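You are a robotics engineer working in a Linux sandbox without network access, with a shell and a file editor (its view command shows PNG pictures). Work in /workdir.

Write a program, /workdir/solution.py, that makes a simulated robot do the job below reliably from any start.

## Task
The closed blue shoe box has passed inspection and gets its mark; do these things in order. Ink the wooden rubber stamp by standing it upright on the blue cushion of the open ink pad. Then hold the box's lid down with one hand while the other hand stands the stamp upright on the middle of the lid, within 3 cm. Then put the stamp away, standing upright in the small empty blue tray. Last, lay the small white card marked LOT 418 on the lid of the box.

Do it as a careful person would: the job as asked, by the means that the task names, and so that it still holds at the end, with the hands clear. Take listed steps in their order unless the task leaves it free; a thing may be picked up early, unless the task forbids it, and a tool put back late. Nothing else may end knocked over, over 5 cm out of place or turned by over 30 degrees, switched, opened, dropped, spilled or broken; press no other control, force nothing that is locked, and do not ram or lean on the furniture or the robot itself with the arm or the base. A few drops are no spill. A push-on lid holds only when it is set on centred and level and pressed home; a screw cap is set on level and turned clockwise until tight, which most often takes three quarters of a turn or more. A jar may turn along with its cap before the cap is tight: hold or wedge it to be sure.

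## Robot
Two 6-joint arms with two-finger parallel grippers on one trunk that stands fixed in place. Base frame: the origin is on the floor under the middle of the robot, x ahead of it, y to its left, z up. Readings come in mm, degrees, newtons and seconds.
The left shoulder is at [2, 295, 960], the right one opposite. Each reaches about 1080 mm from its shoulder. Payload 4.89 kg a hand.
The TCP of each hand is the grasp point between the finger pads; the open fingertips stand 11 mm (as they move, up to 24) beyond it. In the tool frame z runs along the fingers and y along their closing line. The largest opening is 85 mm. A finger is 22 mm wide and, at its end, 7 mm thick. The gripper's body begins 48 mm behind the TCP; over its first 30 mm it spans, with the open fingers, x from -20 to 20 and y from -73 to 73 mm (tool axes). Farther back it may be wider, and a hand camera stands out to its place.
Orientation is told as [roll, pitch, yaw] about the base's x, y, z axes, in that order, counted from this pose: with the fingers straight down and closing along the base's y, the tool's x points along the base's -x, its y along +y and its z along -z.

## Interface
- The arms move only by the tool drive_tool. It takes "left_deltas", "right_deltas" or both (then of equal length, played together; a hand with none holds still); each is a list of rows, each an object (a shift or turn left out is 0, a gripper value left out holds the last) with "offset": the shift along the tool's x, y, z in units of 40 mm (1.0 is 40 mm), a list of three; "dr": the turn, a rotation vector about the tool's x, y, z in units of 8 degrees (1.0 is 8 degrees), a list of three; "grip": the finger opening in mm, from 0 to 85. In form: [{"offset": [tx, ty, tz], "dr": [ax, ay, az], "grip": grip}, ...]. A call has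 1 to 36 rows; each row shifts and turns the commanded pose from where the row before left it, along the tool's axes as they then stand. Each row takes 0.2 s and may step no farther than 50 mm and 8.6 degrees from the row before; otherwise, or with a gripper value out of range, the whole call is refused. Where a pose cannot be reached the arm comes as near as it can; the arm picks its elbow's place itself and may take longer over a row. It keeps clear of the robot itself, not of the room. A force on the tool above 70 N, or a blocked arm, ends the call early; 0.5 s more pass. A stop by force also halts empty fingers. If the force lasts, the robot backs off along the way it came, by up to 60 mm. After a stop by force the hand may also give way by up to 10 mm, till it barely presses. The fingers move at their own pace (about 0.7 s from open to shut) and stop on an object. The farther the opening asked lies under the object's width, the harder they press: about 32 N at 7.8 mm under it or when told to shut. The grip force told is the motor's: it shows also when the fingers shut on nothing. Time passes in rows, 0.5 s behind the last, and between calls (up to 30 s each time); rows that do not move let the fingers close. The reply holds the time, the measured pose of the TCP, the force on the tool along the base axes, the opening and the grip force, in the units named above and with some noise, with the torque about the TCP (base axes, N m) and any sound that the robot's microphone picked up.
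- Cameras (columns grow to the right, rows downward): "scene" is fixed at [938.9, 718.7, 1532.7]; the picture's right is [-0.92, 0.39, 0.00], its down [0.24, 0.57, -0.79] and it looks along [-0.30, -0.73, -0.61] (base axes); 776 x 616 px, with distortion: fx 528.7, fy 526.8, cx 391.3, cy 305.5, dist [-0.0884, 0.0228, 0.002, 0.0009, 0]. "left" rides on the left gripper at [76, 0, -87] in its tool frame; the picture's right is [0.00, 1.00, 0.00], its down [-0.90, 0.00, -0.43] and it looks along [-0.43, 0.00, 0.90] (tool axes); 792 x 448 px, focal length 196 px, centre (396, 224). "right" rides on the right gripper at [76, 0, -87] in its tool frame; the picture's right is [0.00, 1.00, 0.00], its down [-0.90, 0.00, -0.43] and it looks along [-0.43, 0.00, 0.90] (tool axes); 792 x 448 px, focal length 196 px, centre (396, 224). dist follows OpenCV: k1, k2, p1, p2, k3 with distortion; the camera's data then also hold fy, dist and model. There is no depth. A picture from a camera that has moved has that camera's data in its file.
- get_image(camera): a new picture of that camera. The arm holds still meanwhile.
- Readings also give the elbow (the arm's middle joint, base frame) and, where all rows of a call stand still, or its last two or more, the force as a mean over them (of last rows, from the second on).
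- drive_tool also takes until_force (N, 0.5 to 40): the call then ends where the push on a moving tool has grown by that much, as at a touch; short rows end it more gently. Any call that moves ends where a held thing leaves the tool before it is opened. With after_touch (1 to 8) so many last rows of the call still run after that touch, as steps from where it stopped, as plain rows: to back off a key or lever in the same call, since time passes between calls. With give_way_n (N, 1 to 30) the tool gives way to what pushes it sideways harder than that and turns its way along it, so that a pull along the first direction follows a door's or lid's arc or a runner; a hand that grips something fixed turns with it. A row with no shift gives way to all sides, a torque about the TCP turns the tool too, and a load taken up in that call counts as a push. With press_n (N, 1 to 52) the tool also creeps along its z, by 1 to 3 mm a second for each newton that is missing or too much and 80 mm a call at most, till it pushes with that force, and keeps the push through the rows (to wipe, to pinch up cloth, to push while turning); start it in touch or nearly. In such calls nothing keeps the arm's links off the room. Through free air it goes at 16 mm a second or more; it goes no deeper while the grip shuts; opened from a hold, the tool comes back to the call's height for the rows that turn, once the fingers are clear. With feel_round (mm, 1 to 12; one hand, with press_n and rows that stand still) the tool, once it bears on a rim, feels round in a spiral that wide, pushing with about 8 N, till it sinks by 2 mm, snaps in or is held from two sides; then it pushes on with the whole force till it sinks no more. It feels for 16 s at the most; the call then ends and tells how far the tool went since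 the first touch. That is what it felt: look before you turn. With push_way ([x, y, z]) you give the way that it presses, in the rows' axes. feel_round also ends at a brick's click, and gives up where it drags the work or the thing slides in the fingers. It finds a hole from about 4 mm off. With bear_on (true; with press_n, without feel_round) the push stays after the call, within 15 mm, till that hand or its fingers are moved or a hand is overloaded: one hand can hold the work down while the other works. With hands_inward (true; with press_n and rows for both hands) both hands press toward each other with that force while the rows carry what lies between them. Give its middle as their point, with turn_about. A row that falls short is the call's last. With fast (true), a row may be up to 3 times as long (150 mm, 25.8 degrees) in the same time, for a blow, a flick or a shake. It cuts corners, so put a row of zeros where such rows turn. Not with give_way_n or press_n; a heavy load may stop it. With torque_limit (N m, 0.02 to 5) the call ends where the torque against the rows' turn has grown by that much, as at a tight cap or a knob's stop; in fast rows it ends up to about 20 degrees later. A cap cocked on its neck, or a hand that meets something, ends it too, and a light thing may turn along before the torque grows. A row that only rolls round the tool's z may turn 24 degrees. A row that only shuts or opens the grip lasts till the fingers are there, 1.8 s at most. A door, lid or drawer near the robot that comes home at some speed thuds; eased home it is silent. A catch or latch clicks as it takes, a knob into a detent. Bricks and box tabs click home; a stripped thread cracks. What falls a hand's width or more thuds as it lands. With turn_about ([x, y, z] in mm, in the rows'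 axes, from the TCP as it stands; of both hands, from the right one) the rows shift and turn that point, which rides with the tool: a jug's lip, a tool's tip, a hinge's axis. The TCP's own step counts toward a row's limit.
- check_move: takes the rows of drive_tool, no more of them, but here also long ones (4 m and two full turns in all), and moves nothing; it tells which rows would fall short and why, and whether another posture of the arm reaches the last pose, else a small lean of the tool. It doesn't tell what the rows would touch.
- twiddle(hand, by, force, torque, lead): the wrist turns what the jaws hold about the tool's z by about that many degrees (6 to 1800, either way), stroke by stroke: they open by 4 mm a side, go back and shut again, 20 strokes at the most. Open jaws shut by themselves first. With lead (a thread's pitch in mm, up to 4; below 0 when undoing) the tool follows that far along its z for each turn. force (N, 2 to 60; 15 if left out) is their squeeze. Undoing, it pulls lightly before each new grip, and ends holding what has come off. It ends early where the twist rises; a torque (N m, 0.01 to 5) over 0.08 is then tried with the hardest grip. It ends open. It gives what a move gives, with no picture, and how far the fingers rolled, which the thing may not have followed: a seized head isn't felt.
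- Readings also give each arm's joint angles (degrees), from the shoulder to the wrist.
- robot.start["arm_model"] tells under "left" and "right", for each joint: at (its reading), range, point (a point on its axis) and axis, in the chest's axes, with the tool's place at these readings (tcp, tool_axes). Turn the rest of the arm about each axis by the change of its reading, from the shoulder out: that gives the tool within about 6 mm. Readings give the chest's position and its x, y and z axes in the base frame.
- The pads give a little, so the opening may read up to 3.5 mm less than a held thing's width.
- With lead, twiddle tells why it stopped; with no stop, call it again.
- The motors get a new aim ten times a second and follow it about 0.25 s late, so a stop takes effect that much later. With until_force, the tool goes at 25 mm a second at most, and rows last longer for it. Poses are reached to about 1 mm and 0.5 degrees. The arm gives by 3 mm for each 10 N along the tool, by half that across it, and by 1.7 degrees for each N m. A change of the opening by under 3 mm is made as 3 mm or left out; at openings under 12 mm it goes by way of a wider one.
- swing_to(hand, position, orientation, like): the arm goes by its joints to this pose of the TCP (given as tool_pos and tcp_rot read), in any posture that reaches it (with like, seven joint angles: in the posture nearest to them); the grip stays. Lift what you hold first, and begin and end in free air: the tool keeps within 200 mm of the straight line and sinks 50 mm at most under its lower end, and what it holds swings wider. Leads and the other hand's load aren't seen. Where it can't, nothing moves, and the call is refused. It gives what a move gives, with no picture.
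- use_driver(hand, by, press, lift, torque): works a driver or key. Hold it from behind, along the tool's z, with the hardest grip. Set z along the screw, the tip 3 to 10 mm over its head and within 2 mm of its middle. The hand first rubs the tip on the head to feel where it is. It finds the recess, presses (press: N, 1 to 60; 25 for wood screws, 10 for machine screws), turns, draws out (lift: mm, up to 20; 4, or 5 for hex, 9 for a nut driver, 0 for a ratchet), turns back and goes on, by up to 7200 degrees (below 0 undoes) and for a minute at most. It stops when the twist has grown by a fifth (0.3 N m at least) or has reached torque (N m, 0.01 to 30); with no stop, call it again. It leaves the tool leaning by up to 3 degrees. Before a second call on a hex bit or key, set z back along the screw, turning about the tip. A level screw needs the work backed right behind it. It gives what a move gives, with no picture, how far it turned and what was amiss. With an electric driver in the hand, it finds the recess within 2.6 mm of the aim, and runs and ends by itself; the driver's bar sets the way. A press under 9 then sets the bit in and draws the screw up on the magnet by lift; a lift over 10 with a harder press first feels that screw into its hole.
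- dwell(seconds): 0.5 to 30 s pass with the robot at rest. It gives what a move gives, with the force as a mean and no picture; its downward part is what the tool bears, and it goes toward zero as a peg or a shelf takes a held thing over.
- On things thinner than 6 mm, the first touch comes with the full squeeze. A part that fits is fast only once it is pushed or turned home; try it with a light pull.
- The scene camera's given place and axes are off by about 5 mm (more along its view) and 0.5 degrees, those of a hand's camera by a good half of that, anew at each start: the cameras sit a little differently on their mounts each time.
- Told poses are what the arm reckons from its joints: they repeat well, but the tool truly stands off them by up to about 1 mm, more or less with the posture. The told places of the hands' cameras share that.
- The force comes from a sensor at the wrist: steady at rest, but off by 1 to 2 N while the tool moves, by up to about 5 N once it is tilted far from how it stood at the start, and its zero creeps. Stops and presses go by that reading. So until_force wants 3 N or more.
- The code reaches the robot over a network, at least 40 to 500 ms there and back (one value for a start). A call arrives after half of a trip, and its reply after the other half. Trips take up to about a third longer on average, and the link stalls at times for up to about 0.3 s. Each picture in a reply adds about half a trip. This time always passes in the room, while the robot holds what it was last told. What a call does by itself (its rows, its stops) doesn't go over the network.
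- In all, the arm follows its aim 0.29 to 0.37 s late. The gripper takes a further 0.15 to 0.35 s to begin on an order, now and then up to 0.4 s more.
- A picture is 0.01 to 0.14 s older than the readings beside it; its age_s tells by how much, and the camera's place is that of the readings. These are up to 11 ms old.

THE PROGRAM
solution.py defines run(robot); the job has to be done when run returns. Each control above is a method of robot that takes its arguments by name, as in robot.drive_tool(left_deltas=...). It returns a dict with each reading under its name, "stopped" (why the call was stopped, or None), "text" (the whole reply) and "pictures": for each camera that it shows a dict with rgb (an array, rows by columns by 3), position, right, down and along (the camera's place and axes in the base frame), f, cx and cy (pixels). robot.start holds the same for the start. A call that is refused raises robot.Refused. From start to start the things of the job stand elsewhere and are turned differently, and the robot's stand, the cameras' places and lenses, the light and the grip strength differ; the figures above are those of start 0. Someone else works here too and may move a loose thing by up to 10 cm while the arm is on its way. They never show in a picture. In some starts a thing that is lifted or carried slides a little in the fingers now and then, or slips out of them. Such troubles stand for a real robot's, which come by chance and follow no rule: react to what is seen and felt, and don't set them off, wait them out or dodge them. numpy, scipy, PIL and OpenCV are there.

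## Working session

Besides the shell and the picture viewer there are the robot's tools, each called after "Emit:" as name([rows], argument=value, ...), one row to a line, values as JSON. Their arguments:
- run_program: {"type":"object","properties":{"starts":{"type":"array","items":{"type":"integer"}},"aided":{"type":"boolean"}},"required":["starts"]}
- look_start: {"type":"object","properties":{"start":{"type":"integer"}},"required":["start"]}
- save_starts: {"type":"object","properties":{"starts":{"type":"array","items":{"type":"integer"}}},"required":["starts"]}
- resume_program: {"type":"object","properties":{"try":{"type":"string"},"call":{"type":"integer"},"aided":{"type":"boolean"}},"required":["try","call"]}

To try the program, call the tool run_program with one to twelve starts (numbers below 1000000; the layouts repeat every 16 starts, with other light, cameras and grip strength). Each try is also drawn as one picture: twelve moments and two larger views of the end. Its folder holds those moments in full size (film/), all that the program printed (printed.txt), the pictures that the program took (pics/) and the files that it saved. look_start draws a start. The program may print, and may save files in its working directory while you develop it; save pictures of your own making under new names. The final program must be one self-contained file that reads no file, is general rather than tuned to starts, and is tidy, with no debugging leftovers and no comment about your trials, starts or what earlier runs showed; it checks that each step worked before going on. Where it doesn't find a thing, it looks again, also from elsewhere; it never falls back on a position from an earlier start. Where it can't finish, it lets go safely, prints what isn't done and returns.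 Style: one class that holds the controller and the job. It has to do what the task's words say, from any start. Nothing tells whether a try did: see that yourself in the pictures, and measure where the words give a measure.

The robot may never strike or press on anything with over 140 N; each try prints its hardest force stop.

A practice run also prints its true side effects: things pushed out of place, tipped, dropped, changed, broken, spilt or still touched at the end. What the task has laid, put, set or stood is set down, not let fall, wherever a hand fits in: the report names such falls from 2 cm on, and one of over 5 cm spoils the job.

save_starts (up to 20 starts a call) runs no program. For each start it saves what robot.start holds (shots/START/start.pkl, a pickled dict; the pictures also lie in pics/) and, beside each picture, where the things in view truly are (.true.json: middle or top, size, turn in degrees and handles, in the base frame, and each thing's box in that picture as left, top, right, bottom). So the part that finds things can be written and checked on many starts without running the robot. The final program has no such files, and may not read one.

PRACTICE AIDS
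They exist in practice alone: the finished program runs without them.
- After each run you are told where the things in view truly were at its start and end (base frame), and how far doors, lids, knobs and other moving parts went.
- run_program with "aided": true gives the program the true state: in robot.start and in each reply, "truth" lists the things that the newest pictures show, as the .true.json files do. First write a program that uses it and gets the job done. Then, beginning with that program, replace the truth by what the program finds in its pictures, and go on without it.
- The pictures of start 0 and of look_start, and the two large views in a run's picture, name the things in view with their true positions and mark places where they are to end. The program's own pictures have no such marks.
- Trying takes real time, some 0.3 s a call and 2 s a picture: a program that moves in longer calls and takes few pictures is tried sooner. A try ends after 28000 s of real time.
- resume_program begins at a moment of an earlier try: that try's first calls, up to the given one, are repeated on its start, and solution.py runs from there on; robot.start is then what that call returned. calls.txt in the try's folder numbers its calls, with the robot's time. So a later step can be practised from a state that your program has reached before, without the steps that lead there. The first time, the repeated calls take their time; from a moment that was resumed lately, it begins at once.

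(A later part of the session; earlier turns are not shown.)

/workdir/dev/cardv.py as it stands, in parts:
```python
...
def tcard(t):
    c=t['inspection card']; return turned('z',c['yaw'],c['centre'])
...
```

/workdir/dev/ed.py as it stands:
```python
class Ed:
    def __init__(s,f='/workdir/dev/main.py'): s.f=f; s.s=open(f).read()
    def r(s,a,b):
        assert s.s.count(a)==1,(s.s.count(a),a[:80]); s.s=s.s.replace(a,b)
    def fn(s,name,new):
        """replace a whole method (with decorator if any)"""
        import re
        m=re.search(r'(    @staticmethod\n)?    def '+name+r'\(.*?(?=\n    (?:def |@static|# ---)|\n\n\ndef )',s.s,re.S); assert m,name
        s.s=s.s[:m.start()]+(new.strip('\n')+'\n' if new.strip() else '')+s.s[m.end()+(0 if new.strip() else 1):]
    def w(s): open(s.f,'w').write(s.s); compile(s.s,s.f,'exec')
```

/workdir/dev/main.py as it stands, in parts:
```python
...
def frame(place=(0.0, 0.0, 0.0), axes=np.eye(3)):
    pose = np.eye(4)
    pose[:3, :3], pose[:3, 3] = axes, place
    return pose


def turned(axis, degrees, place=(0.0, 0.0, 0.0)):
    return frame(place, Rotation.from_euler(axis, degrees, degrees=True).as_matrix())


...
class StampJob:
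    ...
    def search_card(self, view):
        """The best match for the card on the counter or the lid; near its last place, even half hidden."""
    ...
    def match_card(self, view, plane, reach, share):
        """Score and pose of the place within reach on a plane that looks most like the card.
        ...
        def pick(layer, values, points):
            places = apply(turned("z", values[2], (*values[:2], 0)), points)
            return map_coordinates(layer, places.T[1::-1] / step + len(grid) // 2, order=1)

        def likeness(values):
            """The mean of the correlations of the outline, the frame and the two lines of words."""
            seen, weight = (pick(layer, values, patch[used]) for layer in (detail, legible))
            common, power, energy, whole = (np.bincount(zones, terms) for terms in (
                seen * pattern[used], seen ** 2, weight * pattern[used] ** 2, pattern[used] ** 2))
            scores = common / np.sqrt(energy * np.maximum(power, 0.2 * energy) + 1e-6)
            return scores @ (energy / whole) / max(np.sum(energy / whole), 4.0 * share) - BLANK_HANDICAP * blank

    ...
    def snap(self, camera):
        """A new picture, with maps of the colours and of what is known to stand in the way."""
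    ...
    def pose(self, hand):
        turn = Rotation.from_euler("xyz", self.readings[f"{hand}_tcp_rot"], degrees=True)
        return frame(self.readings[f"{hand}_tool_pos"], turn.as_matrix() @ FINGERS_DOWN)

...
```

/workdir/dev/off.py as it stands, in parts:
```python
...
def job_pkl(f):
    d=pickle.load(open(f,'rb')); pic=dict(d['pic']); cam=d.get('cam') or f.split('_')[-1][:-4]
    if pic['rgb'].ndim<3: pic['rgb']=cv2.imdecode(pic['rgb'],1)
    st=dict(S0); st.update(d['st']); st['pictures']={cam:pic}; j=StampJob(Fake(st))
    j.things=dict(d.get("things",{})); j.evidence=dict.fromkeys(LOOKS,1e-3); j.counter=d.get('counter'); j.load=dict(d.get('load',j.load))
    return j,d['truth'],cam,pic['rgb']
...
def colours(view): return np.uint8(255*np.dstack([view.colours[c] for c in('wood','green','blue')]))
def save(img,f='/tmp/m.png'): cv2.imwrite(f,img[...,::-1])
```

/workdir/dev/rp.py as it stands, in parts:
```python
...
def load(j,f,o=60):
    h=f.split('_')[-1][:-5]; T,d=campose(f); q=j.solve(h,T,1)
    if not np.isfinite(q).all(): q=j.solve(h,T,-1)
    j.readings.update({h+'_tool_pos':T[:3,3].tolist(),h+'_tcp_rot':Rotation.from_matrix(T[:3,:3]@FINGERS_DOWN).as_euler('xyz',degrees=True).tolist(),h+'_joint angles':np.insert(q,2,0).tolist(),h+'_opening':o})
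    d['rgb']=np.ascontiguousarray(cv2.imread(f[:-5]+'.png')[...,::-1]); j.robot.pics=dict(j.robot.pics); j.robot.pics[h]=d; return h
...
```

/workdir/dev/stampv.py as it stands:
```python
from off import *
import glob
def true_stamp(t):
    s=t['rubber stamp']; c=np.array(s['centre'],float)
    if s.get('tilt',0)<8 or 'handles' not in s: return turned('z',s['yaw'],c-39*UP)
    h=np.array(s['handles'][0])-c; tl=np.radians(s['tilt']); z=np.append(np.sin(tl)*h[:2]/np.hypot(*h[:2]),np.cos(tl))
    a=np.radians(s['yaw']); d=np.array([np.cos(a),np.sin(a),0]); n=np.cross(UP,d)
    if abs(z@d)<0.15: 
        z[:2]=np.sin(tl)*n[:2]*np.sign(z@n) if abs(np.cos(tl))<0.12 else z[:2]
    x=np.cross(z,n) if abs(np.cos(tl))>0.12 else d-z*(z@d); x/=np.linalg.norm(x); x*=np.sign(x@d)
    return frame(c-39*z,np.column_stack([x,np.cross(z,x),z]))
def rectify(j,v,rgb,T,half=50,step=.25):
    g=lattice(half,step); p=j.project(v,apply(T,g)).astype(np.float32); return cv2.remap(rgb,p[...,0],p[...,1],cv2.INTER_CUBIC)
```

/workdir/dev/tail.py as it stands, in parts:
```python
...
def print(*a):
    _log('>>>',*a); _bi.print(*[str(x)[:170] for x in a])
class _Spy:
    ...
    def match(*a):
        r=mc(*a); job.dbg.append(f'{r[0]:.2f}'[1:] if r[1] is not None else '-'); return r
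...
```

```bash
cd /workdir/dev; ./py - <<'E'
from ed import Ed
e=Ed()
e.r('''            white, shown = (pick(layer, values, patch[inner]).mean() for layer in (paper, known))
            if likeness(values) > best[0] and white > 0.7 * shown > 0.15:
''','''            white, shown = (np.bincount(zones, pick(layer, values, patch[used]))[1:] for layer in (paper, known))
            if likeness(values) > best[0] and np.all(white > 0.7 * shown - 40.0) and shown.sum() > 0.2 * inner.sum():
''')
e.w()
E
awk 'length>120{print FILENAME": "FNR}' main.py; (time ./py cardeval2.py 009 010 011 012 025) 2>&1 | cut -c1-250; ./py cardneg.py
```

```text
377
197 145 found 129 scores [0.61  0.638 0.75  0.83  0.87 ] false [('012_start41/c197_left', 1.0, 725, 224, (0.82, 25), (0.82, 25))]
197 145 found 140 scores [0.57   0.62   0.76   0.84   0.8825] false [('012_start41/c197_left', 1.0, 725, 224, (0.82, 25), (0.82, 25))]
('009_start13/c099_left', 0.91, 331, 254, (0.57, None), (0.66, 3))
('009_start13/c101_left', 0.89, 331, 249, (0.57, None), (0.64, 3))
('010_start25/c102_left', 0.92, 454, 254, (0.57, None), (0.76, 5))
('010_start30/c092_left', 1.0, 475, 254, (0.57, None), (0.64, 2))
('010_start30/c099_left', 0.94, 331, 254, (0.57, None), (0.69, 2))
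('010_start30/c101_left', 0.94, 329, 254, (0.57, None), (0.71, 2))
('012_start33/c126_left', 0.86, 331, 242, (0.57, None), (0.58, 8))
('025_start80/c125_left', 1.0, 330, 248, (0.57, None), (0.59, 4))
('025_start80/c127_left', 1.0, 330, 254, (0.57, None), (0.61, 7))
('025_start80/c129_left', 1.0, 410, 254, (0.57, None), (0.64, 7))
('025_start80/c132_left', 1.0, 408, 243, (0.57, None), (0.57, 5))
('025_start80/c165_left', 1.0, 734, 254, (0.57, None), (0.61, 7))

real	3m16.565s
user	6m14.157s
sys	0m3.718s
103
[0.58 0.55 0.54 0.47 0.46 0.46 0.45 0.44 0.43 0.42 0.42 0.41]
[0.6  0.53 0.45 0.45 0.42 0.42 0.42 0.42 0.41 0.41 0.4  0.4 ]
('010_start24/c119_left', [(np.float64(0.44), -1, [645.0, -584.0]), (np.float64(0.53), -1, [646.0, -584.0])])
('025_start80/c165_left', [(np.float64(0.58), -1, [713.0, -561.0]), (np.float64(0.6), -1, [712.0, -561.0])])
```

```bash
cd /workdir/dev; cat blankeval.py | head -30; ./py - <<'E'
# face-down and held-card pictures: old against new
from cardv import *
import re, off, main, main_025
from multiprocessing import Pool
fs=[]
for lg in sorted(sum([glob.glob(f'/workdir/runs/{a}*/log.txt') for a in '018 019 020 021 022 023'.split()],[])):
    for l in open(lg):
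        m=re.match(r'#(\d+) .*see_card (left|right)',l)
        if m: fs+=glob.glob(lg[:-7]+f'c{int(m[1]):03d}_*.pkl')
hs=[]
for lg in sorted(sum([glob.glob(f'/workdir/runs/{a}*/log.txt') for a in '010 011 012 025'.split()],[])):
    for l in open(lg):
        m=re.match(r'#(\d+) .*sees_held_card (left|right)',l)
        if m: hs+=glob.glob(lg[:-7]+f'c{int(m[1]):03d}_*.pkl')
def one(f):
    o=[]
    for M in (main_025,main):
        off.StampJob=M.StampJob; j,t,cam,rgb=off.job_pkl(f)
        if j.counter is None: return None
        v=j.snap(cam)
        if f in hs: s,X=j.match_card(v,j.pose('right')@j.load['right'][1],24.,.7); o.append(None if X is None else round(s,2)); continue
        j.card_sides=[frame(),turned('x',180)]; X=j.search_card(v); o.append(None if X is None else (round(np.linalg.norm(X[:3,3]-tcard(t)[:3,3])),round(X[2,2])))
    return f[14:],o
with Pool(2) as p: Q=[q for q in p.map(one,fs+hs) if q]
print(len(fs),len(hs),[sum(q[1][k] is not None for q in Q) for k in (0,1)])
for q in Q:
    if q[1][0]!=q[1][1]: print(q)
E
```

```text
"""blank and printed scores on pictures: usage RUN lo hi step [x y]"""
from stampv import *
from multiprocessing import Pool
def one(a):
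    f,xy=a
    j,t,cam,rgb=job_pkl(f); j.things.pop('card',None); v=j.snap(cam); c=np.array(xy or t['inspection card']['centre'][:2],float); out=[]
    for side in (frame(),turned('x',180)):
        for pl,r in ((j.counter@frame((230,50,0)),480.),(j.things['box']@frame(BOX[2]*UP),170.)):
            s,T=j.match_card(v,pl@side,r,.95)
            out.append('      -       ' if T is None else f'{s:.2f} e{np.linalg.norm(T[:2,3]-c):4.0f} z{T[2,3]-860:3.0f}'[:15]+('' if np.linalg.norm(T[:2,3]-c)<15 else str(T[:2,3].round())))
    return f"{f.split('/')[-2][-2:]} {f.split('/')[-1][:-4]:11s} d{np.linalg.norm(np.append(c,860)-v.place):4.0f} | "+' | '.join(out)
if __name__=='__main__':
    jobs=[]
    for a in sys.argv[1:]:
        run,lo,hi,*xy=a.split(':')
        jobs+=[(f,[float(x) for x in xy]) for f in sorted(glob.glob(f'../runs/{run}/c*.pkl')) if int(lo)<=int(f.split('/c')[-1][:3])<=int(hi)]
    with Pool(2) as p:
        for r in p.imap(one,jobs): print(r,flush=True)multiprocessing.pool.RemoteTraceback: 
"""
Traceback (most recent call last):
  File "<stdin>", line 22, in one
  File "/workdir/dev/cardv.py", line 4, in tcard
    c=t['inspection card']; return turned('z',c['yaw'],c['centre'])
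      ~^^^^^^^^^^^^^^^^^^^
KeyError: 'inspection card'
"""

The above exception was the direct cause of the following exception:

Traceback (most recent call last):
  File "<stdin>", line 24, in <module>
KeyError: 'inspection card'
```

```bash
cd /workdir/dev; cat > t15.py <<'E'
# face-down and held-card pictures: old against new
from cardv import *
import re, off, main, main_025
from multiprocessing import Pool
def pics(runs,what):
    fs=[]
    for lg in sorted(sum([glob.glob(f'/workdir/runs/{a}*/log.txt') for a in runs.split()],[])):
        for l in open(lg):
            m=re.match(r'#(\d+) .*'+what+' (left|right)',l)
            if m: fs+=glob.glob(lg[:-7]+f'c{int(m[1]):03d}_*.pkl')
    return fs
fs=pics('018 019 020 021 022 023','see_card'); hs=pics('010 011 012 025','sees_held_card')
def one(f):
    o=[]
    for M in (main_025,main):
        off.StampJob=M.StampJob; j,t,cam,rgb=off.job_pkl(f)
        if j.counter is None: return None
        v=j.snap(cam)
        if f in hs: s,X=j.match_card(v,j.pose('right')@j.load['right'][1],24.,.7); o.append(None if X is None else round(float(s),2)); continue
        j.card_sides=[frame(),turned('x',180)]; X=j.search_card(v); o.append(None if X is None else (*(X[:3,3]/4).round()*4,round(X[2,2])))
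    return f[14:],o
with Pool(2) as p: Q=[q for q in p.map(one,fs+hs) if q]
print(len(fs),len(hs),[sum(q[1][k] is not None for q in Q) for k in (0,1)])
for q in Q:
    if q[1][0]!=q[1][1]: print(str(q).replace('np.float64',''))
E
./py t15.py
```

```text
84 18 [72, 72]
('010_start24/c111_left.pkl', [0.66, 0.61])
('010_start27/c103_left.pkl', [0.77, 0.9])
('010_start30/c109_left.pkl', [0.77, 0.83])
('010_start32/c130_left.pkl', [0.77, 0.82])
('025_start80/c156_left.pkl', [0.62, 0.68])
```

```bash
cd /workdir/dev; cp main.py ../solution.py; cp main.py main_026.py; python -m pyflakes ../solution.py 2>&1 | head
```

```text
python3.13: No module named pyflakes
```

Emit:
run_program(starts=[110,111,112,113,114,115,116,117,118,119,120,121], aided=false)

```text
start 110: the program ran to its end; ended at 222 s after 112 calls; force stops 0; side effects: none; picture: runs/026_start110/film.png
truly, at the start (base frame, mm): rubber stamp middle [782.0, 62.0, 899.0], turned 0.0 degrees; ink pad top [929.0, 52.0, 874.0], turned -113.0 degrees; box lid middle [758.0, -236.0, 972.0], turned 47.0 degrees; sachet tray top [976.0, 341.0, 863.0], turned -69.0 degrees; inspection card middle [675.0, 144.0, 860.0], turned 116.0 degrees
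truly, at the end (base frame, mm): rubber stamp middle [979.0, 346.0, 903.0], turned 88.0 degrees; ink pad top [929.0, 52.0, 874.0], turned -113.0 degrees; box lid middle [758.0, -236.0, 972.0], turned 47.0 degrees; sachet tray top [976.0, 341.0, 863.0], turned -69.0 degrees; inspection card middle [757.0, -228.0, 990.0], turned 100.0 degrees; shoe box middle [758.0, -236.0, 923.0], turned 47.0 degrees
truly, parts that move: spray bottle trigger turns from 0 (shut) to 20 (open) degrees: -0 at the start, -0 to -0 on the way, -0 at the end; left bench cupboard door turns from 0 (shut) to 108 (open) degrees: 0 at the start, 0 to 0 on the way, 0 at the end
done: inking the stamp
done: stamping the lid
done: putting the stamp away
done: laying the card on the lid

start 111: the program ran to its end; ended at 254 s after 115 calls; force stops 0; side effects: none; picture: runs/026_start111/film.png
truly, at the start (base frame, mm): rubber stamp middle [753.0, 117.0, 899.0], turned 0.0 degrees; ink pad top [922.0, 85.0, 874.0], turned 24.0 degrees; box lid middle [779.0, -200.0, 972.0], turned -88.0 degrees; sachet tray top [791.0, 346.0, 863.0], turned -79.0 degrees; inspection card middle [720.0, 50.0, 860.0], turned 0.0 degrees
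truly, at the end (base frame, mm): rubber stamp middle [793.0, 346.0, 903.0], turned 37.0 degrees; ink pad top [921.0, 85.0, 874.0], turned 24.0 degrees; box lid middle [779.0, -200.0, 972.0], turned -88.0 degrees; sachet tray top [791.0, 346.0, 863.0], turned -79.0 degrees; inspection card middle [769.0, -194.0, 990.0], turned -3.0 degrees; shoe box middle [779.0, -200.0, 923.0], turned -88.0 degrees
truly, parts that move: spray bottle trigger turns from 0 (shut) to 20 (open) degrees: -0 at the start, -0 to -0 on the way, -0 at the end; left bench cupboard door turns from 0 (shut) to 108 (open) degrees: 0 at the start, 0 to 0 on the way, 0 at the end
done: inking the stamp
done: stamping the lid
done: putting the stamp away
done: laying the card on the lid

start 112: the program ran to its end; ended at 364 s after 153 calls; force stops 0; side effects: none; picture: runs/026_start112/film.png
truly, at the start (base frame, mm): rubber stamp middle [894.0, 282.0, 899.0], turned 0.0 degrees; ink pad top [962.0, 57.0, 874.0], turned 36.0 degrees; box lid middle [755.0, -243.0, 972.0], turned 98.0 degrees; sachet tray top [709.0, 269.0, 863.0], turned -161.0 degrees; inspection card middle [702.0, -4.0, 860.0], turned -93.0 degrees; shoe box middle [755.0, -243.0, 923.0], turned 98.0 degrees
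truly, at the end (base frame, mm): rubber stamp middle [709.0, 270.0, 903.0], turned 34.0 degrees; ink pad top [962.0, 57.0, 874.0], turned 36.0 degrees; box lid middle [755.0, -243.0, 972.0], turned 98.0 degrees; sachet tray top [709.0, 269.0, 863.0], turned -161.0 degrees; inspection card middle [755.0, -240.0, 990.0], turned -95.0 degrees; shoe box middle [755.0, -243.0, 923.0], turned 98.0 degrees; sachet tray middle [709.0, 269.0, 875.0], turned -71.0 degrees
truly, parts that move: spray bottle trigger turns from 0 (shut) to 20 (open) degrees: -0 at the start, -0 to -0 on the way, -0 at the end; top packing bench drawer slides from 0 (shut) to 495 (open) mm: 0 at the start, 0 to 0 on the way, 0 at the end; left bench cupboard door turns from 0 (shut) to 108 (open) degrees: 0 at the start, 0 to 0 on the way, 0 at the end
done: inking the stamp
done: stamping the lid
done: putting the stamp away
laying the card on the lid: the card is not between the fingers
done: laying the card on the lid

start 113: the program ran to its end; ended at 240 s after 112 calls; force stops 0; side effects: none; picture: runs/026_start113/film.png
truly, at the start (base frame, mm): rubber stamp middle [814.0, 200.0, 899.0], turned 0.0 degrees; ink pad top [945.0, 52.0, 874.0], turned -41.0 degrees; box lid middle [777.0, -208.0, 972.0], turned 172.0 degrees; sachet tray top [953.0, 357.0, 863.0], turned 135.0 degrees; inspection card middle [676.0, 143.0, 860.0], turned -20.0 degrees
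truly, at the end (base frame, mm): rubber stamp middle [953.0, 356.0, 903.0], turned -14.0 degrees; ink pad top [945.0, 52.0, 874.0], turned -41.0 degrees; box lid middle [777.0, -208.0, 972.0], turned 172.0 degrees; sachet tray top [953.0, 357.0, 863.0], turned 135.0 degrees; inspection card middle [768.0, -212.0, 990.0], turned -22.0 degrees; shoe box middle [777.0, -208.0, 923.0], turned 172.0 degrees
truly, parts that move: spray bottle trigger turns from 0 (shut) to 20 (open) degrees: -0 at the start, -0 to -0 on the way, -0 at the end; left bench cupboard door turns from 0 (shut) to 108 (open) degrees: 0 at the start, 0 to 0 on the way, 0 at the end
done: inking the stamp
done: stamping the lid
done: putting the stamp away
done: laying the card on the lid

start 114: the program ran to its end; ended at 235 s after 111 calls; force stops 0; side effects: none; picture: runs/026_start114/film.png
truly, at the start (base frame, mm): rubber stamp middle [746.0, 203.0, 899.0], turned 0.0 degrees; ink pad top [893.0, 99.0, 874.0], turned -134.0 degrees; box lid middle [755.0, -217.0, 972.0], turned 0.0 degrees; sachet tray top [842.0, 332.0, 863.0], turned -68.0 degrees; inspection card middle [613.0, 167.0, 860.0], turned -98.0 degrees
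truly, at the end (base frame, mm): rubber stamp middle [843.0, 334.0, 903.0], turned 65.0 degrees; ink pad top [893.0, 99.0, 874.0], turned -134.0 degrees; box lid middle [755.0, -217.0, 972.0], turned -1.0 degrees; sachet tray top [842.0, 332.0, 863.0], turned -68.0 degrees; inspection card middle [755.0, -215.0, 990.0], turned -108.0 degrees; shoe box middle [755.0, -217.0, 923.0], turned -1.0 degrees
truly, parts that move: spray bottle trigger turns from 0 (shut) to 20 (open) degrees: -0 at the start, -0 to -0 on the way, -0 at the end; left bench cupboard door turns from 0 (shut) to 108 (open) degrees: 0 at the start, 0 to 0 on the way, 0 at the end
done: inking the stamp
done: stamping the lid
done: putting the stamp away
done: laying the card on the lid

start 115: the program ran to its end; ended at 287 s after 117 calls; force stops 0; side effects: none; picture: runs/026_start115/film.png
truly, at the start (base frame, mm): rubber stamp middle [732.0, 31.0, 899.0], turned 0.0 degrees; ink pad top [936.0, 3.0, 874.0], turned -62.0 degrees; box lid middle [884.0, -306.0, 972.0], turned -93.0 degrees; sachet tray top [801.0, 263.0, 863.0], turned 57.0 degrees; inspection card middle [804.0, 17.0, 860.0], turned 91.0 degrees
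truly, at the end (base frame, mm): rubber stamp middle [799.0, 257.0, 903.0], turned -40.0 degrees; ink pad top [936.0, 3.0, 874.0], turned -62.0 degrees; box lid middle [884.0, -306.0, 972.0], turned -93.0 degrees; sachet tray top [801.0, 263.0, 863.0], turned 57.0 degrees; inspection card middle [883.0, -313.0, 990.0], turned 87.0 degrees; shoe box middle [884.0, -306.0, 923.0], turned -93.0 degrees
truly, parts that move: spray bottle trigger turns from 0 (shut) to 20 (open) degrees: -0 at the start, -0 to -0 on the way, -0 at the end; top packing bench drawer slides from 0 (shut) to 495 (open) mm: 0 at the start, 0 to 0 on the way, 0 at the end; left bench cupboard door turns from 0 (shut) to 108 (open) degrees: 0 at the start, 0 to 0 on the way, 0 at the end
done: inking the stamp
done: stamping the lid
done: putting the stamp away
done: laying the card on the lid

start 116: the program ran to its end; ended at 349 s after 143 calls; force stops 0; side effects: none; picture: runs/026_start116/film.png
truly, at the start (base frame, mm): rubber stamp middle [711.0, 104.0, 899.0], turned 0.0 degrees; ink pad top [818.0, 1.0, 874.0], turned -114.0 degrees; box lid middle [749.0, -276.0, 972.0], turned -168.0 degrees; sachet tray top [979.0, 254.0, 863.0], turned 19.0 degrees; inspection card middle [684.0, -39.0, 860.0], turned 115.0 degrees; shoe box middle [749.0, -276.0, 923.0], turned -168.0 degrees
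truly, at the end (base frame, mm): rubber stamp middle [983.0, 252.0, 903.0], turned 79.0 degrees; ink pad top [818.0, 1.0, 874.0], turned -114.0 degrees; box lid middle [749.0, -276.0, 972.0], turned -168.0 degrees; sachet tray top [979.0, 254.0, 863.0], turned 19.0 degrees; inspection card middle [749.0, -275.0, 990.0], turned 101.0 degrees; shoe box middle [749.0, -276.0, 923.0], turned -168.0 degrees
truly, parts that move: spray bottle trigger turns from 0 (shut) to 20 (open) degrees: -0 at the start, -0 to -0 on the way, -0 at the end; left bench cupboard door turns from 0 (shut) to 108 (open) degrees: 0 at the start, 0 to 0 on the way, 0 at the end
done: inking the stamp
done: stamping the lid
done: putting the stamp away
laying the card on the lid: the card has moved
done: laying the card on the lid

start 117: the program ran to its end; ended at 341 s after 140 calls; force stops 0; side effects: none; picture: runs/026_start117/film.png
truly, at the start (base frame, mm): rubber stamp middle [808.0, 171.0, 899.0], turned 0.0 degrees; ink pad top [927.0, 135.0, 874.0], turned -177.0 degrees; box lid middle [750.0, -327.0, 972.0], turned 102.0 degrees; sachet tray top [1036.0, 319.0, 863.0], turned 45.0 degrees; inspection card middle [748.0, -23.0, 860.0], turned 56.0 degrees; shoe box middle [750.0, -327.0, 923.0], turned 102.0 degrees
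truly, at the end (base frame, mm): rubber stamp middle [1041.0, 324.0, 903.0], turned 15.0 degrees; ink pad top [927.0, 135.0, 874.0], turned -177.0 degrees; box lid middle [750.0, -327.0, 972.0], turned 102.0 degrees; sachet tray top [1036.0, 319.0, 863.0], turned 45.0 degrees; inspection card middle [748.0, -327.0, 990.0], turned 65.0 degrees; shoe box middle [750.0, -327.0, 923.0], turned 102.0 degrees
truly, parts that move: spray bottle trigger turns from 0 (shut) to 20 (open) degrees: -0 at the start, -0 to -0 on the way, -0 at the end; left bench cupboard door turns from 0 (shut) to 108 (open) degrees: 0 at the start, 0 to 0 on the way, 0 at the end
done: inking the stamp
done: stamping the lid
done: putting the stamp away
laying the card on the lid: the card has moved
done: laying the card on the lid

start 118: the program ran to its end; ended at 247 s after 119 calls; force stops 0; side effects: none; picture: runs/026_start118/film.png
truly, at the start (base frame, mm): rubber stamp middle [784.0, 163.0, 899.0], turned 0.0 degrees; ink pad top [899.0, 16.0, 874.0], turned -10.0 degrees; box lid middle [722.0, -229.0, 972.0], turned 27.0 degrees; sachet tray top [1013.0, 398.0, 863.0], turned 91.0 degrees; inspection card middle [730.0, 59.0, 860.0], turned -163.0 degrees; shoe box middle [722.0, -229.0, 923.0], turned 27.0 degrees
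truly, at the end (base frame, mm): rubber stamp middle [1015.0, 401.0, 903.0], turned 38.0 degrees; ink pad top [899.0, 16.0, 874.0], turned -10.0 degrees; box lid middle [722.0, -229.0, 972.0], turned 27.0 degrees; sachet tray top [1013.0, 398.0, 863.0], turned 91.0 degrees; inspection card middle [722.0, -225.0, 990.0], turned -175.0 degrees; shoe box middle [722.0, -229.0, 923.0], turned 27.0 degrees
truly, parts that move: spray bottle trigger turns from 0 (shut) to 20 (open) degrees: -0 at the start, -0 to -0 on the way, -0 at the end; left bench cupboard door turns from 0 (shut) to 108 (open) degrees: 0 at the start, 0 to 0 on the way, 0 at the end
done: inking the stamp
done: stamping the lid
done: putting the stamp away
done: laying the card on the lid

start 119: the program ran to its end; ended at 240 s after 116 calls; force stops 0; side effects: none; picture: runs/026_start119/film.png
truly, at the start (base frame, mm): rubber stamp middle [776.0, 102.0, 899.0], turned 0.0 degrees; ink pad top [888.0, 40.0, 874.0], turned -168.0 degrees; box lid middle [710.0, -366.0, 972.0], turned -136.0 degrees; sachet tray top [979.0, 275.0, 863.0], turned -17.0 degrees; inspection card middle [717.0, -91.0, 860.0], turned 160.0 degrees
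truly, at the end (base frame, mm): rubber stamp middle [983.0, 279.0, 903.0], turned 56.0 degrees; ink pad top [888.0, 40.0, 874.0], turned -168.0 degrees; box lid middle [710.0, -366.0, 972.0], turned -136.0 degrees; sachet tray top [979.0, 275.0, 863.0], turned -17.0 degrees; inspection card middle [698.0, -368.0, 990.0], turned 167.0 degrees; shoe box middle [710.0, -366.0, 923.0], turned -136.0 degrees
truly, parts that move: top packing bench drawer slides from 0 (shut) to 495 (open) mm: 0 at the start, 0 to 0 on the way, 0 at the end; spray bottle trigger turns from 0 (shut) to 20 (open) degrees: -0 at the start, -0 to -0 on the way, -0 at the end; second packing bench drawer slides from 0 (shut) to 495 (open) mm: 0 at the start, 0 to 0 on the way, 0 at the end; left bench cupboard door turns from 0 (shut) to 108 (open) degrees: 0 at the start, 0 to 0 on the way, 0 at the end
done: inking the stamp
done: stamping the lid
done: putting the stamp away
done: laying the card on the lid

start 120: the program ran to its end; ended at 237 s after 118 calls; force stops 0; side effects: none; picture: runs/026_start120/film.png
truly, at the start (base frame, mm): rubber stamp middle [723.0, 59.0, 899.0], turned 0.0 degrees; ink pad top [888.0, 15.0, 874.0], turned -121.0 degrees; box lid middle [799.0, -236.0, 972.0], turned 171.0 degrees; sachet tray top [776.0, 258.0, 863.0], turned 150.0 degrees; inspection card middle [630.0, -23.0, 860.0], turned 109.0 degrees
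truly, at the end (base frame, mm): rubber stamp middle [777.0, 260.0, 903.0], turned 71.0 degrees; ink pad top [888.0, 15.0, 874.0], turned -121.0 degrees; box lid middle [799.0, -236.0, 972.0], turned 171.0 degrees; sachet tray top [776.0, 258.0, 863.0], turned 150.0 degrees; inspection card middle [794.0, -233.0, 990.0], turned 100.0 degrees; shoe box middle [799.0, -236.0, 923.0], turned 171.0 degrees; sachet tray middle [776.0, 258.0, 875.0], turned -120.0 degrees
truly, parts that move: spray bottle trigger turns from 0 (shut) to 20 (open) degrees: -0 at the start, -0 to -0 on the way, -0 at the end; left bench cupboard door turns from 0 (shut) to 108 (open) degrees: 0 at the start, 0 to 0 on the way, 0 at the end
done: inking the stamp
done: stamping the lid
done: putting the stamp away
done: laying the card on the lid

start 121: the program ran to its end; ended at 267 s after 118 calls; force stops 0; side effects: none; picture: runs/026_start121/film.png
truly, at the start (base frame, mm): rubber stamp middle [712.0, 118.0, 899.0], turned 0.0 degrees; ink pad top [837.0, 51.0, 874.0], turned -96.0 degrees; box lid middle [710.0, -260.0, 972.0], turned -120.0 degrees; sachet tray top [812.0, 357.0, 864.0], turned -21.0 degrees; inspection card middle [641.0, 235.0, 860.0], turned 98.0 degrees; shoe box middle [710.0, -260.0, 923.0], turned -120.0 degrees
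truly, at the end (base frame, mm): rubber stamp middle [812.0, 359.0, 904.0], turned -56.0 degrees; ink pad top [837.0, 51.0, 874.0], turned -96.0 degrees; box lid middle [710.0, -260.0, 972.0], turned -120.0 degrees; sachet tray top [812.0, 357.0, 864.0], turned -21.0 degrees; inspection card middle [707.0, -262.0, 990.0], turned 84.0 degrees; shoe box middle [710.0, -260.0, 923.0], turned -120.0 degrees
truly, parts that move: spray bottle trigger turns from 0 (shut) to 20 (open) degrees: -0 at the start, -0 to -0 on the way, -0 at the end; top packing bench drawer slides from 0 (shut) to 495 (open) mm: 0 at the start, 0 to 0 on the way, 0 at the end; left bench cupboard door turns from 0 (shut) to 108 (open) degrees: 0 at the start, 0 to 0 on the way, 0 at the end
done: inking the stamp
done: stamping the lid
done: putting the stamp away
done: laying the card on the lid
```

```bash
cd /workdir/runs; ls 026_start116 026_start116/film; ls 026_start116/pics | head -100 | tr '\n' ' '; cat 026_start116/pics/$(ls 026_start116/pics | grep json | sed -n 5p); head -5 026_start116/calls.txt; ls ../dev/*.py | xargs grep -l "013_start" 
```

```text
026_start116:
calls.txt
film
film.png
pics
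printed.txt
solution.py

026_start116/film:
00_0s.png
01_22s.png
02_44s.png
03_72s.png
04_94s.png
05_118s.png
06_140s.png
07_168s.png
08_201s.png
09_263s.png
10_313s.png
11_349s.png
000_left.json 000_left.png 000_right.json 000_right.png 000_scene.json 000_scene.png 001_left.json 001_left.png 004_left.json 004_left.png 007_right.json 007_right.png 012_left.json 012_left.png 016_left.json 016_left.png 021_left.json 021_left.png 026_left.json 026_left.png 031_left.json 031_left.png 037_right.json 037_right.png 040_right.json 040_right.png 046_right.json 046_right.png 050_left.json 050_left.png 056_right.json 056_right.png 061_right.json 061_right.png 066_right.json 066_right.png 075_left.json 075_left.png 079_left.json 079_left.png 086_left.json 086_left.png 091_left.json 091_left.png 094_left.json 094_left.png 095_left.json 095_left.png 096_right.json 096_right.png 099_left.json 099_left.png 105_right.json 105_right.png 109_right.json 109_right.png 112_right.json 112_right.png 114_right.json 114_right.png 116_left.json 116_left.png 124_left.json 124_left.png 126_left.json 126_left.png 127_left.json 127_left.png 132_right.json 132_right.png 138_right.json 138_right.png 140_right.json 140_right.png 142_right.json 142_right.png 145_left.json 145_left.png 151_left.json 151_left.png 153_left.json 153_left.png 158_left.json 158_left.png 164_left.json 164_left.png 166_right.json 166_right.png 173_left.json 173_left.png 174_right.json 174_right.png {"position": [729.0, 100.3, 1286.5], "right": [0.0017, -1.0, 0.002], "down": [-0.9956, -0.0016, 0.094], "along": [-0.094, -0.0021, -0.9956], "f": 196.3, "cx": 396.0, "cy": 224.0, "age_s": 0.072}1 0.2 s get_image
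2 8.6 s drive_tool
3 8.8 s get_image
4 14.8 s drive_tool
5 15.1 s get_image
```

View /workdir/runs/026_start116/film.png

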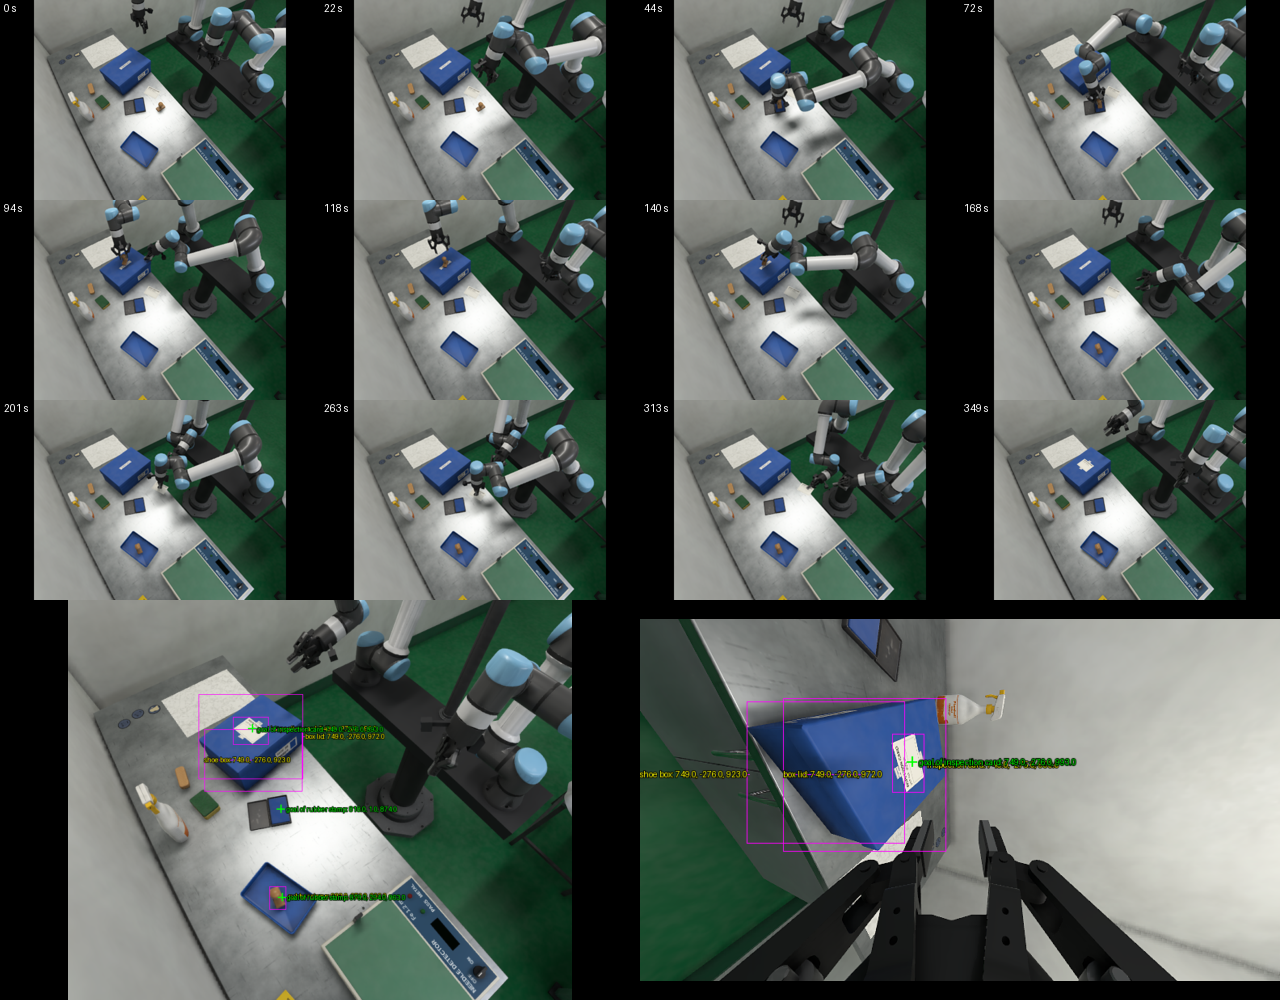

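```bash
cd /workdir/dev; cat > mp.py <<'E'
"""mp.py RUN from to [cols scale]: montage of the program's own pictures"""
import sys,glob,cv2,numpy as np
run,a,b=sys.argv[1],int(sys.argv[2]),int(sys.argv[3]); cols=int(sys.argv[4]) if len(sys.argv)>4 else 3; sc=float(sys.argv[5]) if len(sys.argv)>5 else .6
ims=[]
for f in sorted(glob.glob(f'../runs/{run}/pics/*.png')):
    n=int(f.split('/')[-1][:3])
    if a<=n<=b:
        im=cv2.resize(cv2.imread(f),(int(792*sc),int(448*sc)),interpolation=cv2.INTER_AREA); cv2.putText(im,f.split('/')[-1][:-4],(3,14),0,.5,(255,0,255),2); ims.append(im)
ims+=[ims[0]*0]*(-len(ims)%cols)
cv2.imwrite('/tmp/m.png',np.vstack([np.hstack(ims[i:i+cols]) for i in range(0,len(ims),cols)]))
E
./py mp.py 026_start116 99 132 3 .6; cp /tmp/m.png /tmp/a.png; ls ../runs/026_start117/pics/*.png | xargs -n1 basename | tr '\n' ' '; ls ../runs/026_start112/pics/*.png | xargs -n1 basename | tr '\n' ' '
```

```text
000_left.png 000_right.png 000_scene.png 001_left.png 004_left.png 007_right.png 012_left.png 016_left.png 021_left.png 026_left.png 031_left.png 036_left.png 039_left.png 046_left.png 050_right.png 057_left.png 062_left.png 067_left.png 073_left.png 077_left.png 083_left.png 088_left.png 091_left.png 092_left.png 093_right.png 096_left.png 102_right.png 105_right.png 107_right.png 110_right.png 112_left.png 119_left.png 122_left.png 123_left.png 128_right.png 134_right.png 136_right.png 138_right.png 141_left.png 147_left.png 149_left.png 155_left.png 160_left.png 164_right.png 170_left.png 171_right.png 000_left.png 000_right.png 000_scene.png 001_left.png 004_left.png 007_right.png 015_left.png 018_left.png 024_left.png 029_left.png 034_left.png 036_left.png 040_left.png 046_left.png 050_right.png 056_left.png 061_left.png 066_left.png 075_right.png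 079_right.png 085_right.png 089_right.png 093_right.png 094_left.png 095_right.png 096_scene.png 102_left.png 109_right.png 111_right.png 114_right.png 116_right.png 118_right.png 121_left.png 128_left.png 130_left.png 136_left.png 138_left.png 143_right.png 149_right.png 152_right.png 154_right.png 156_left.png 162_left.png 164_left.png 170_left.png 175_left.png 179_right.png 186_left.png 187_right.png 
```

View /tmp/a.png

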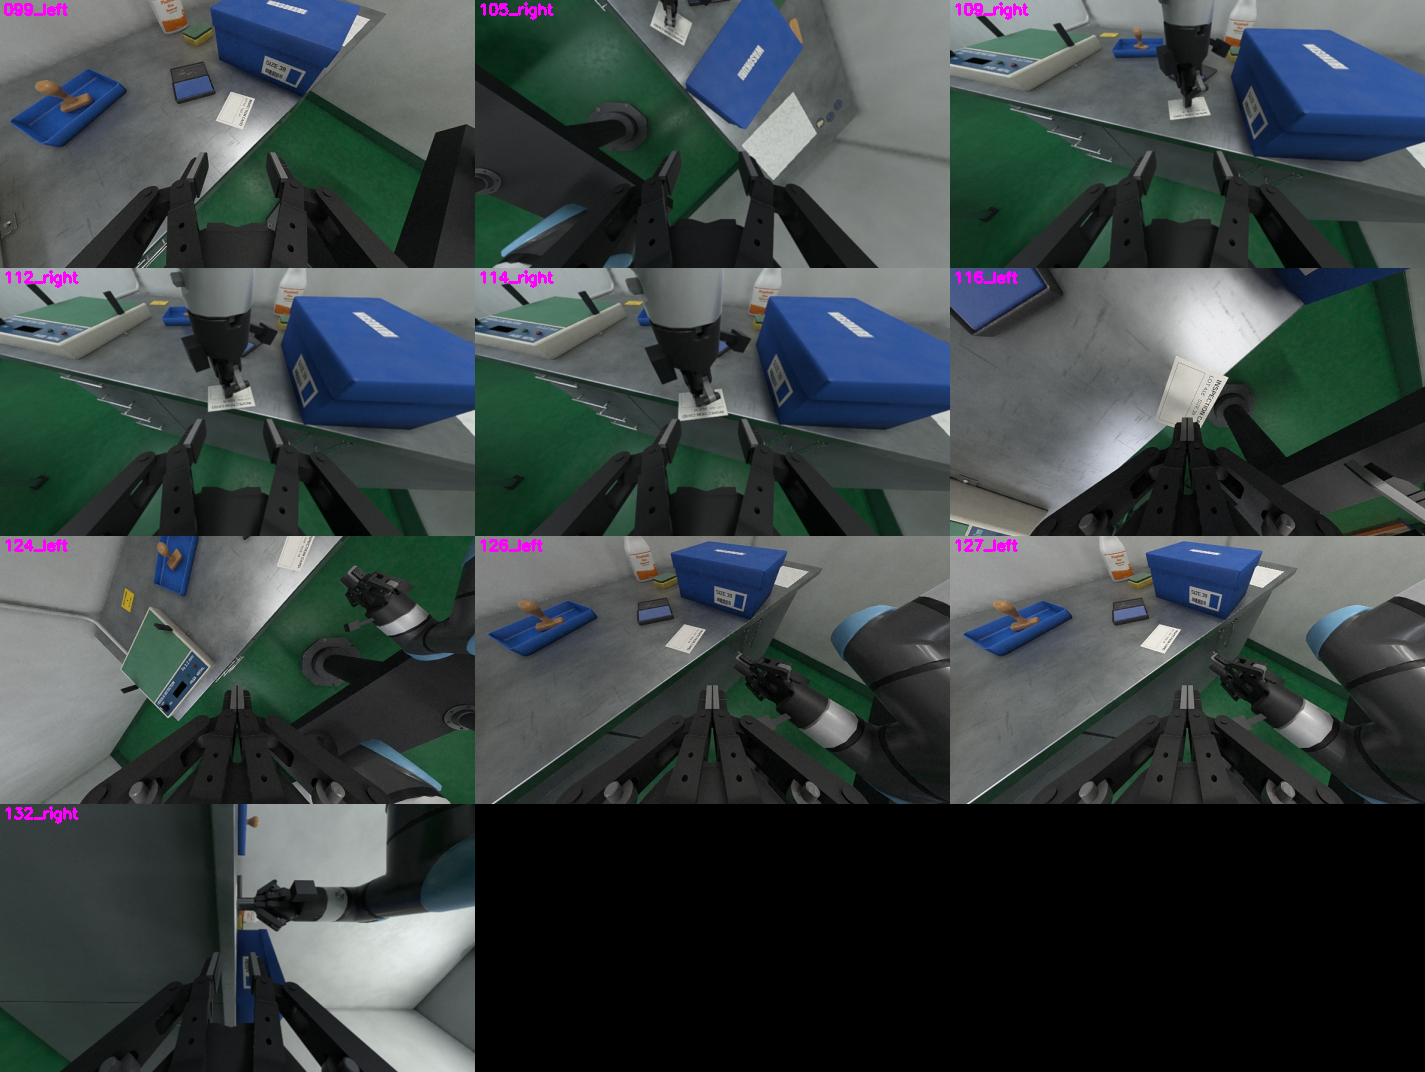

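```bash
cd /workdir/dev; ./py mp.py 026_start117 105 123 3 .55; cp /tmp/m.png /tmp/a.png; ./py mp.py 026_start112 116 138 3 .55;  ./py -c "
import cv2,numpy as np
cv2.imwrite('/tmp/a.png',np.vstack([cv2.imread('/tmp/a.png'),cv2.imread('/tmp/m.png')]))"
```

```text
(no output)
```

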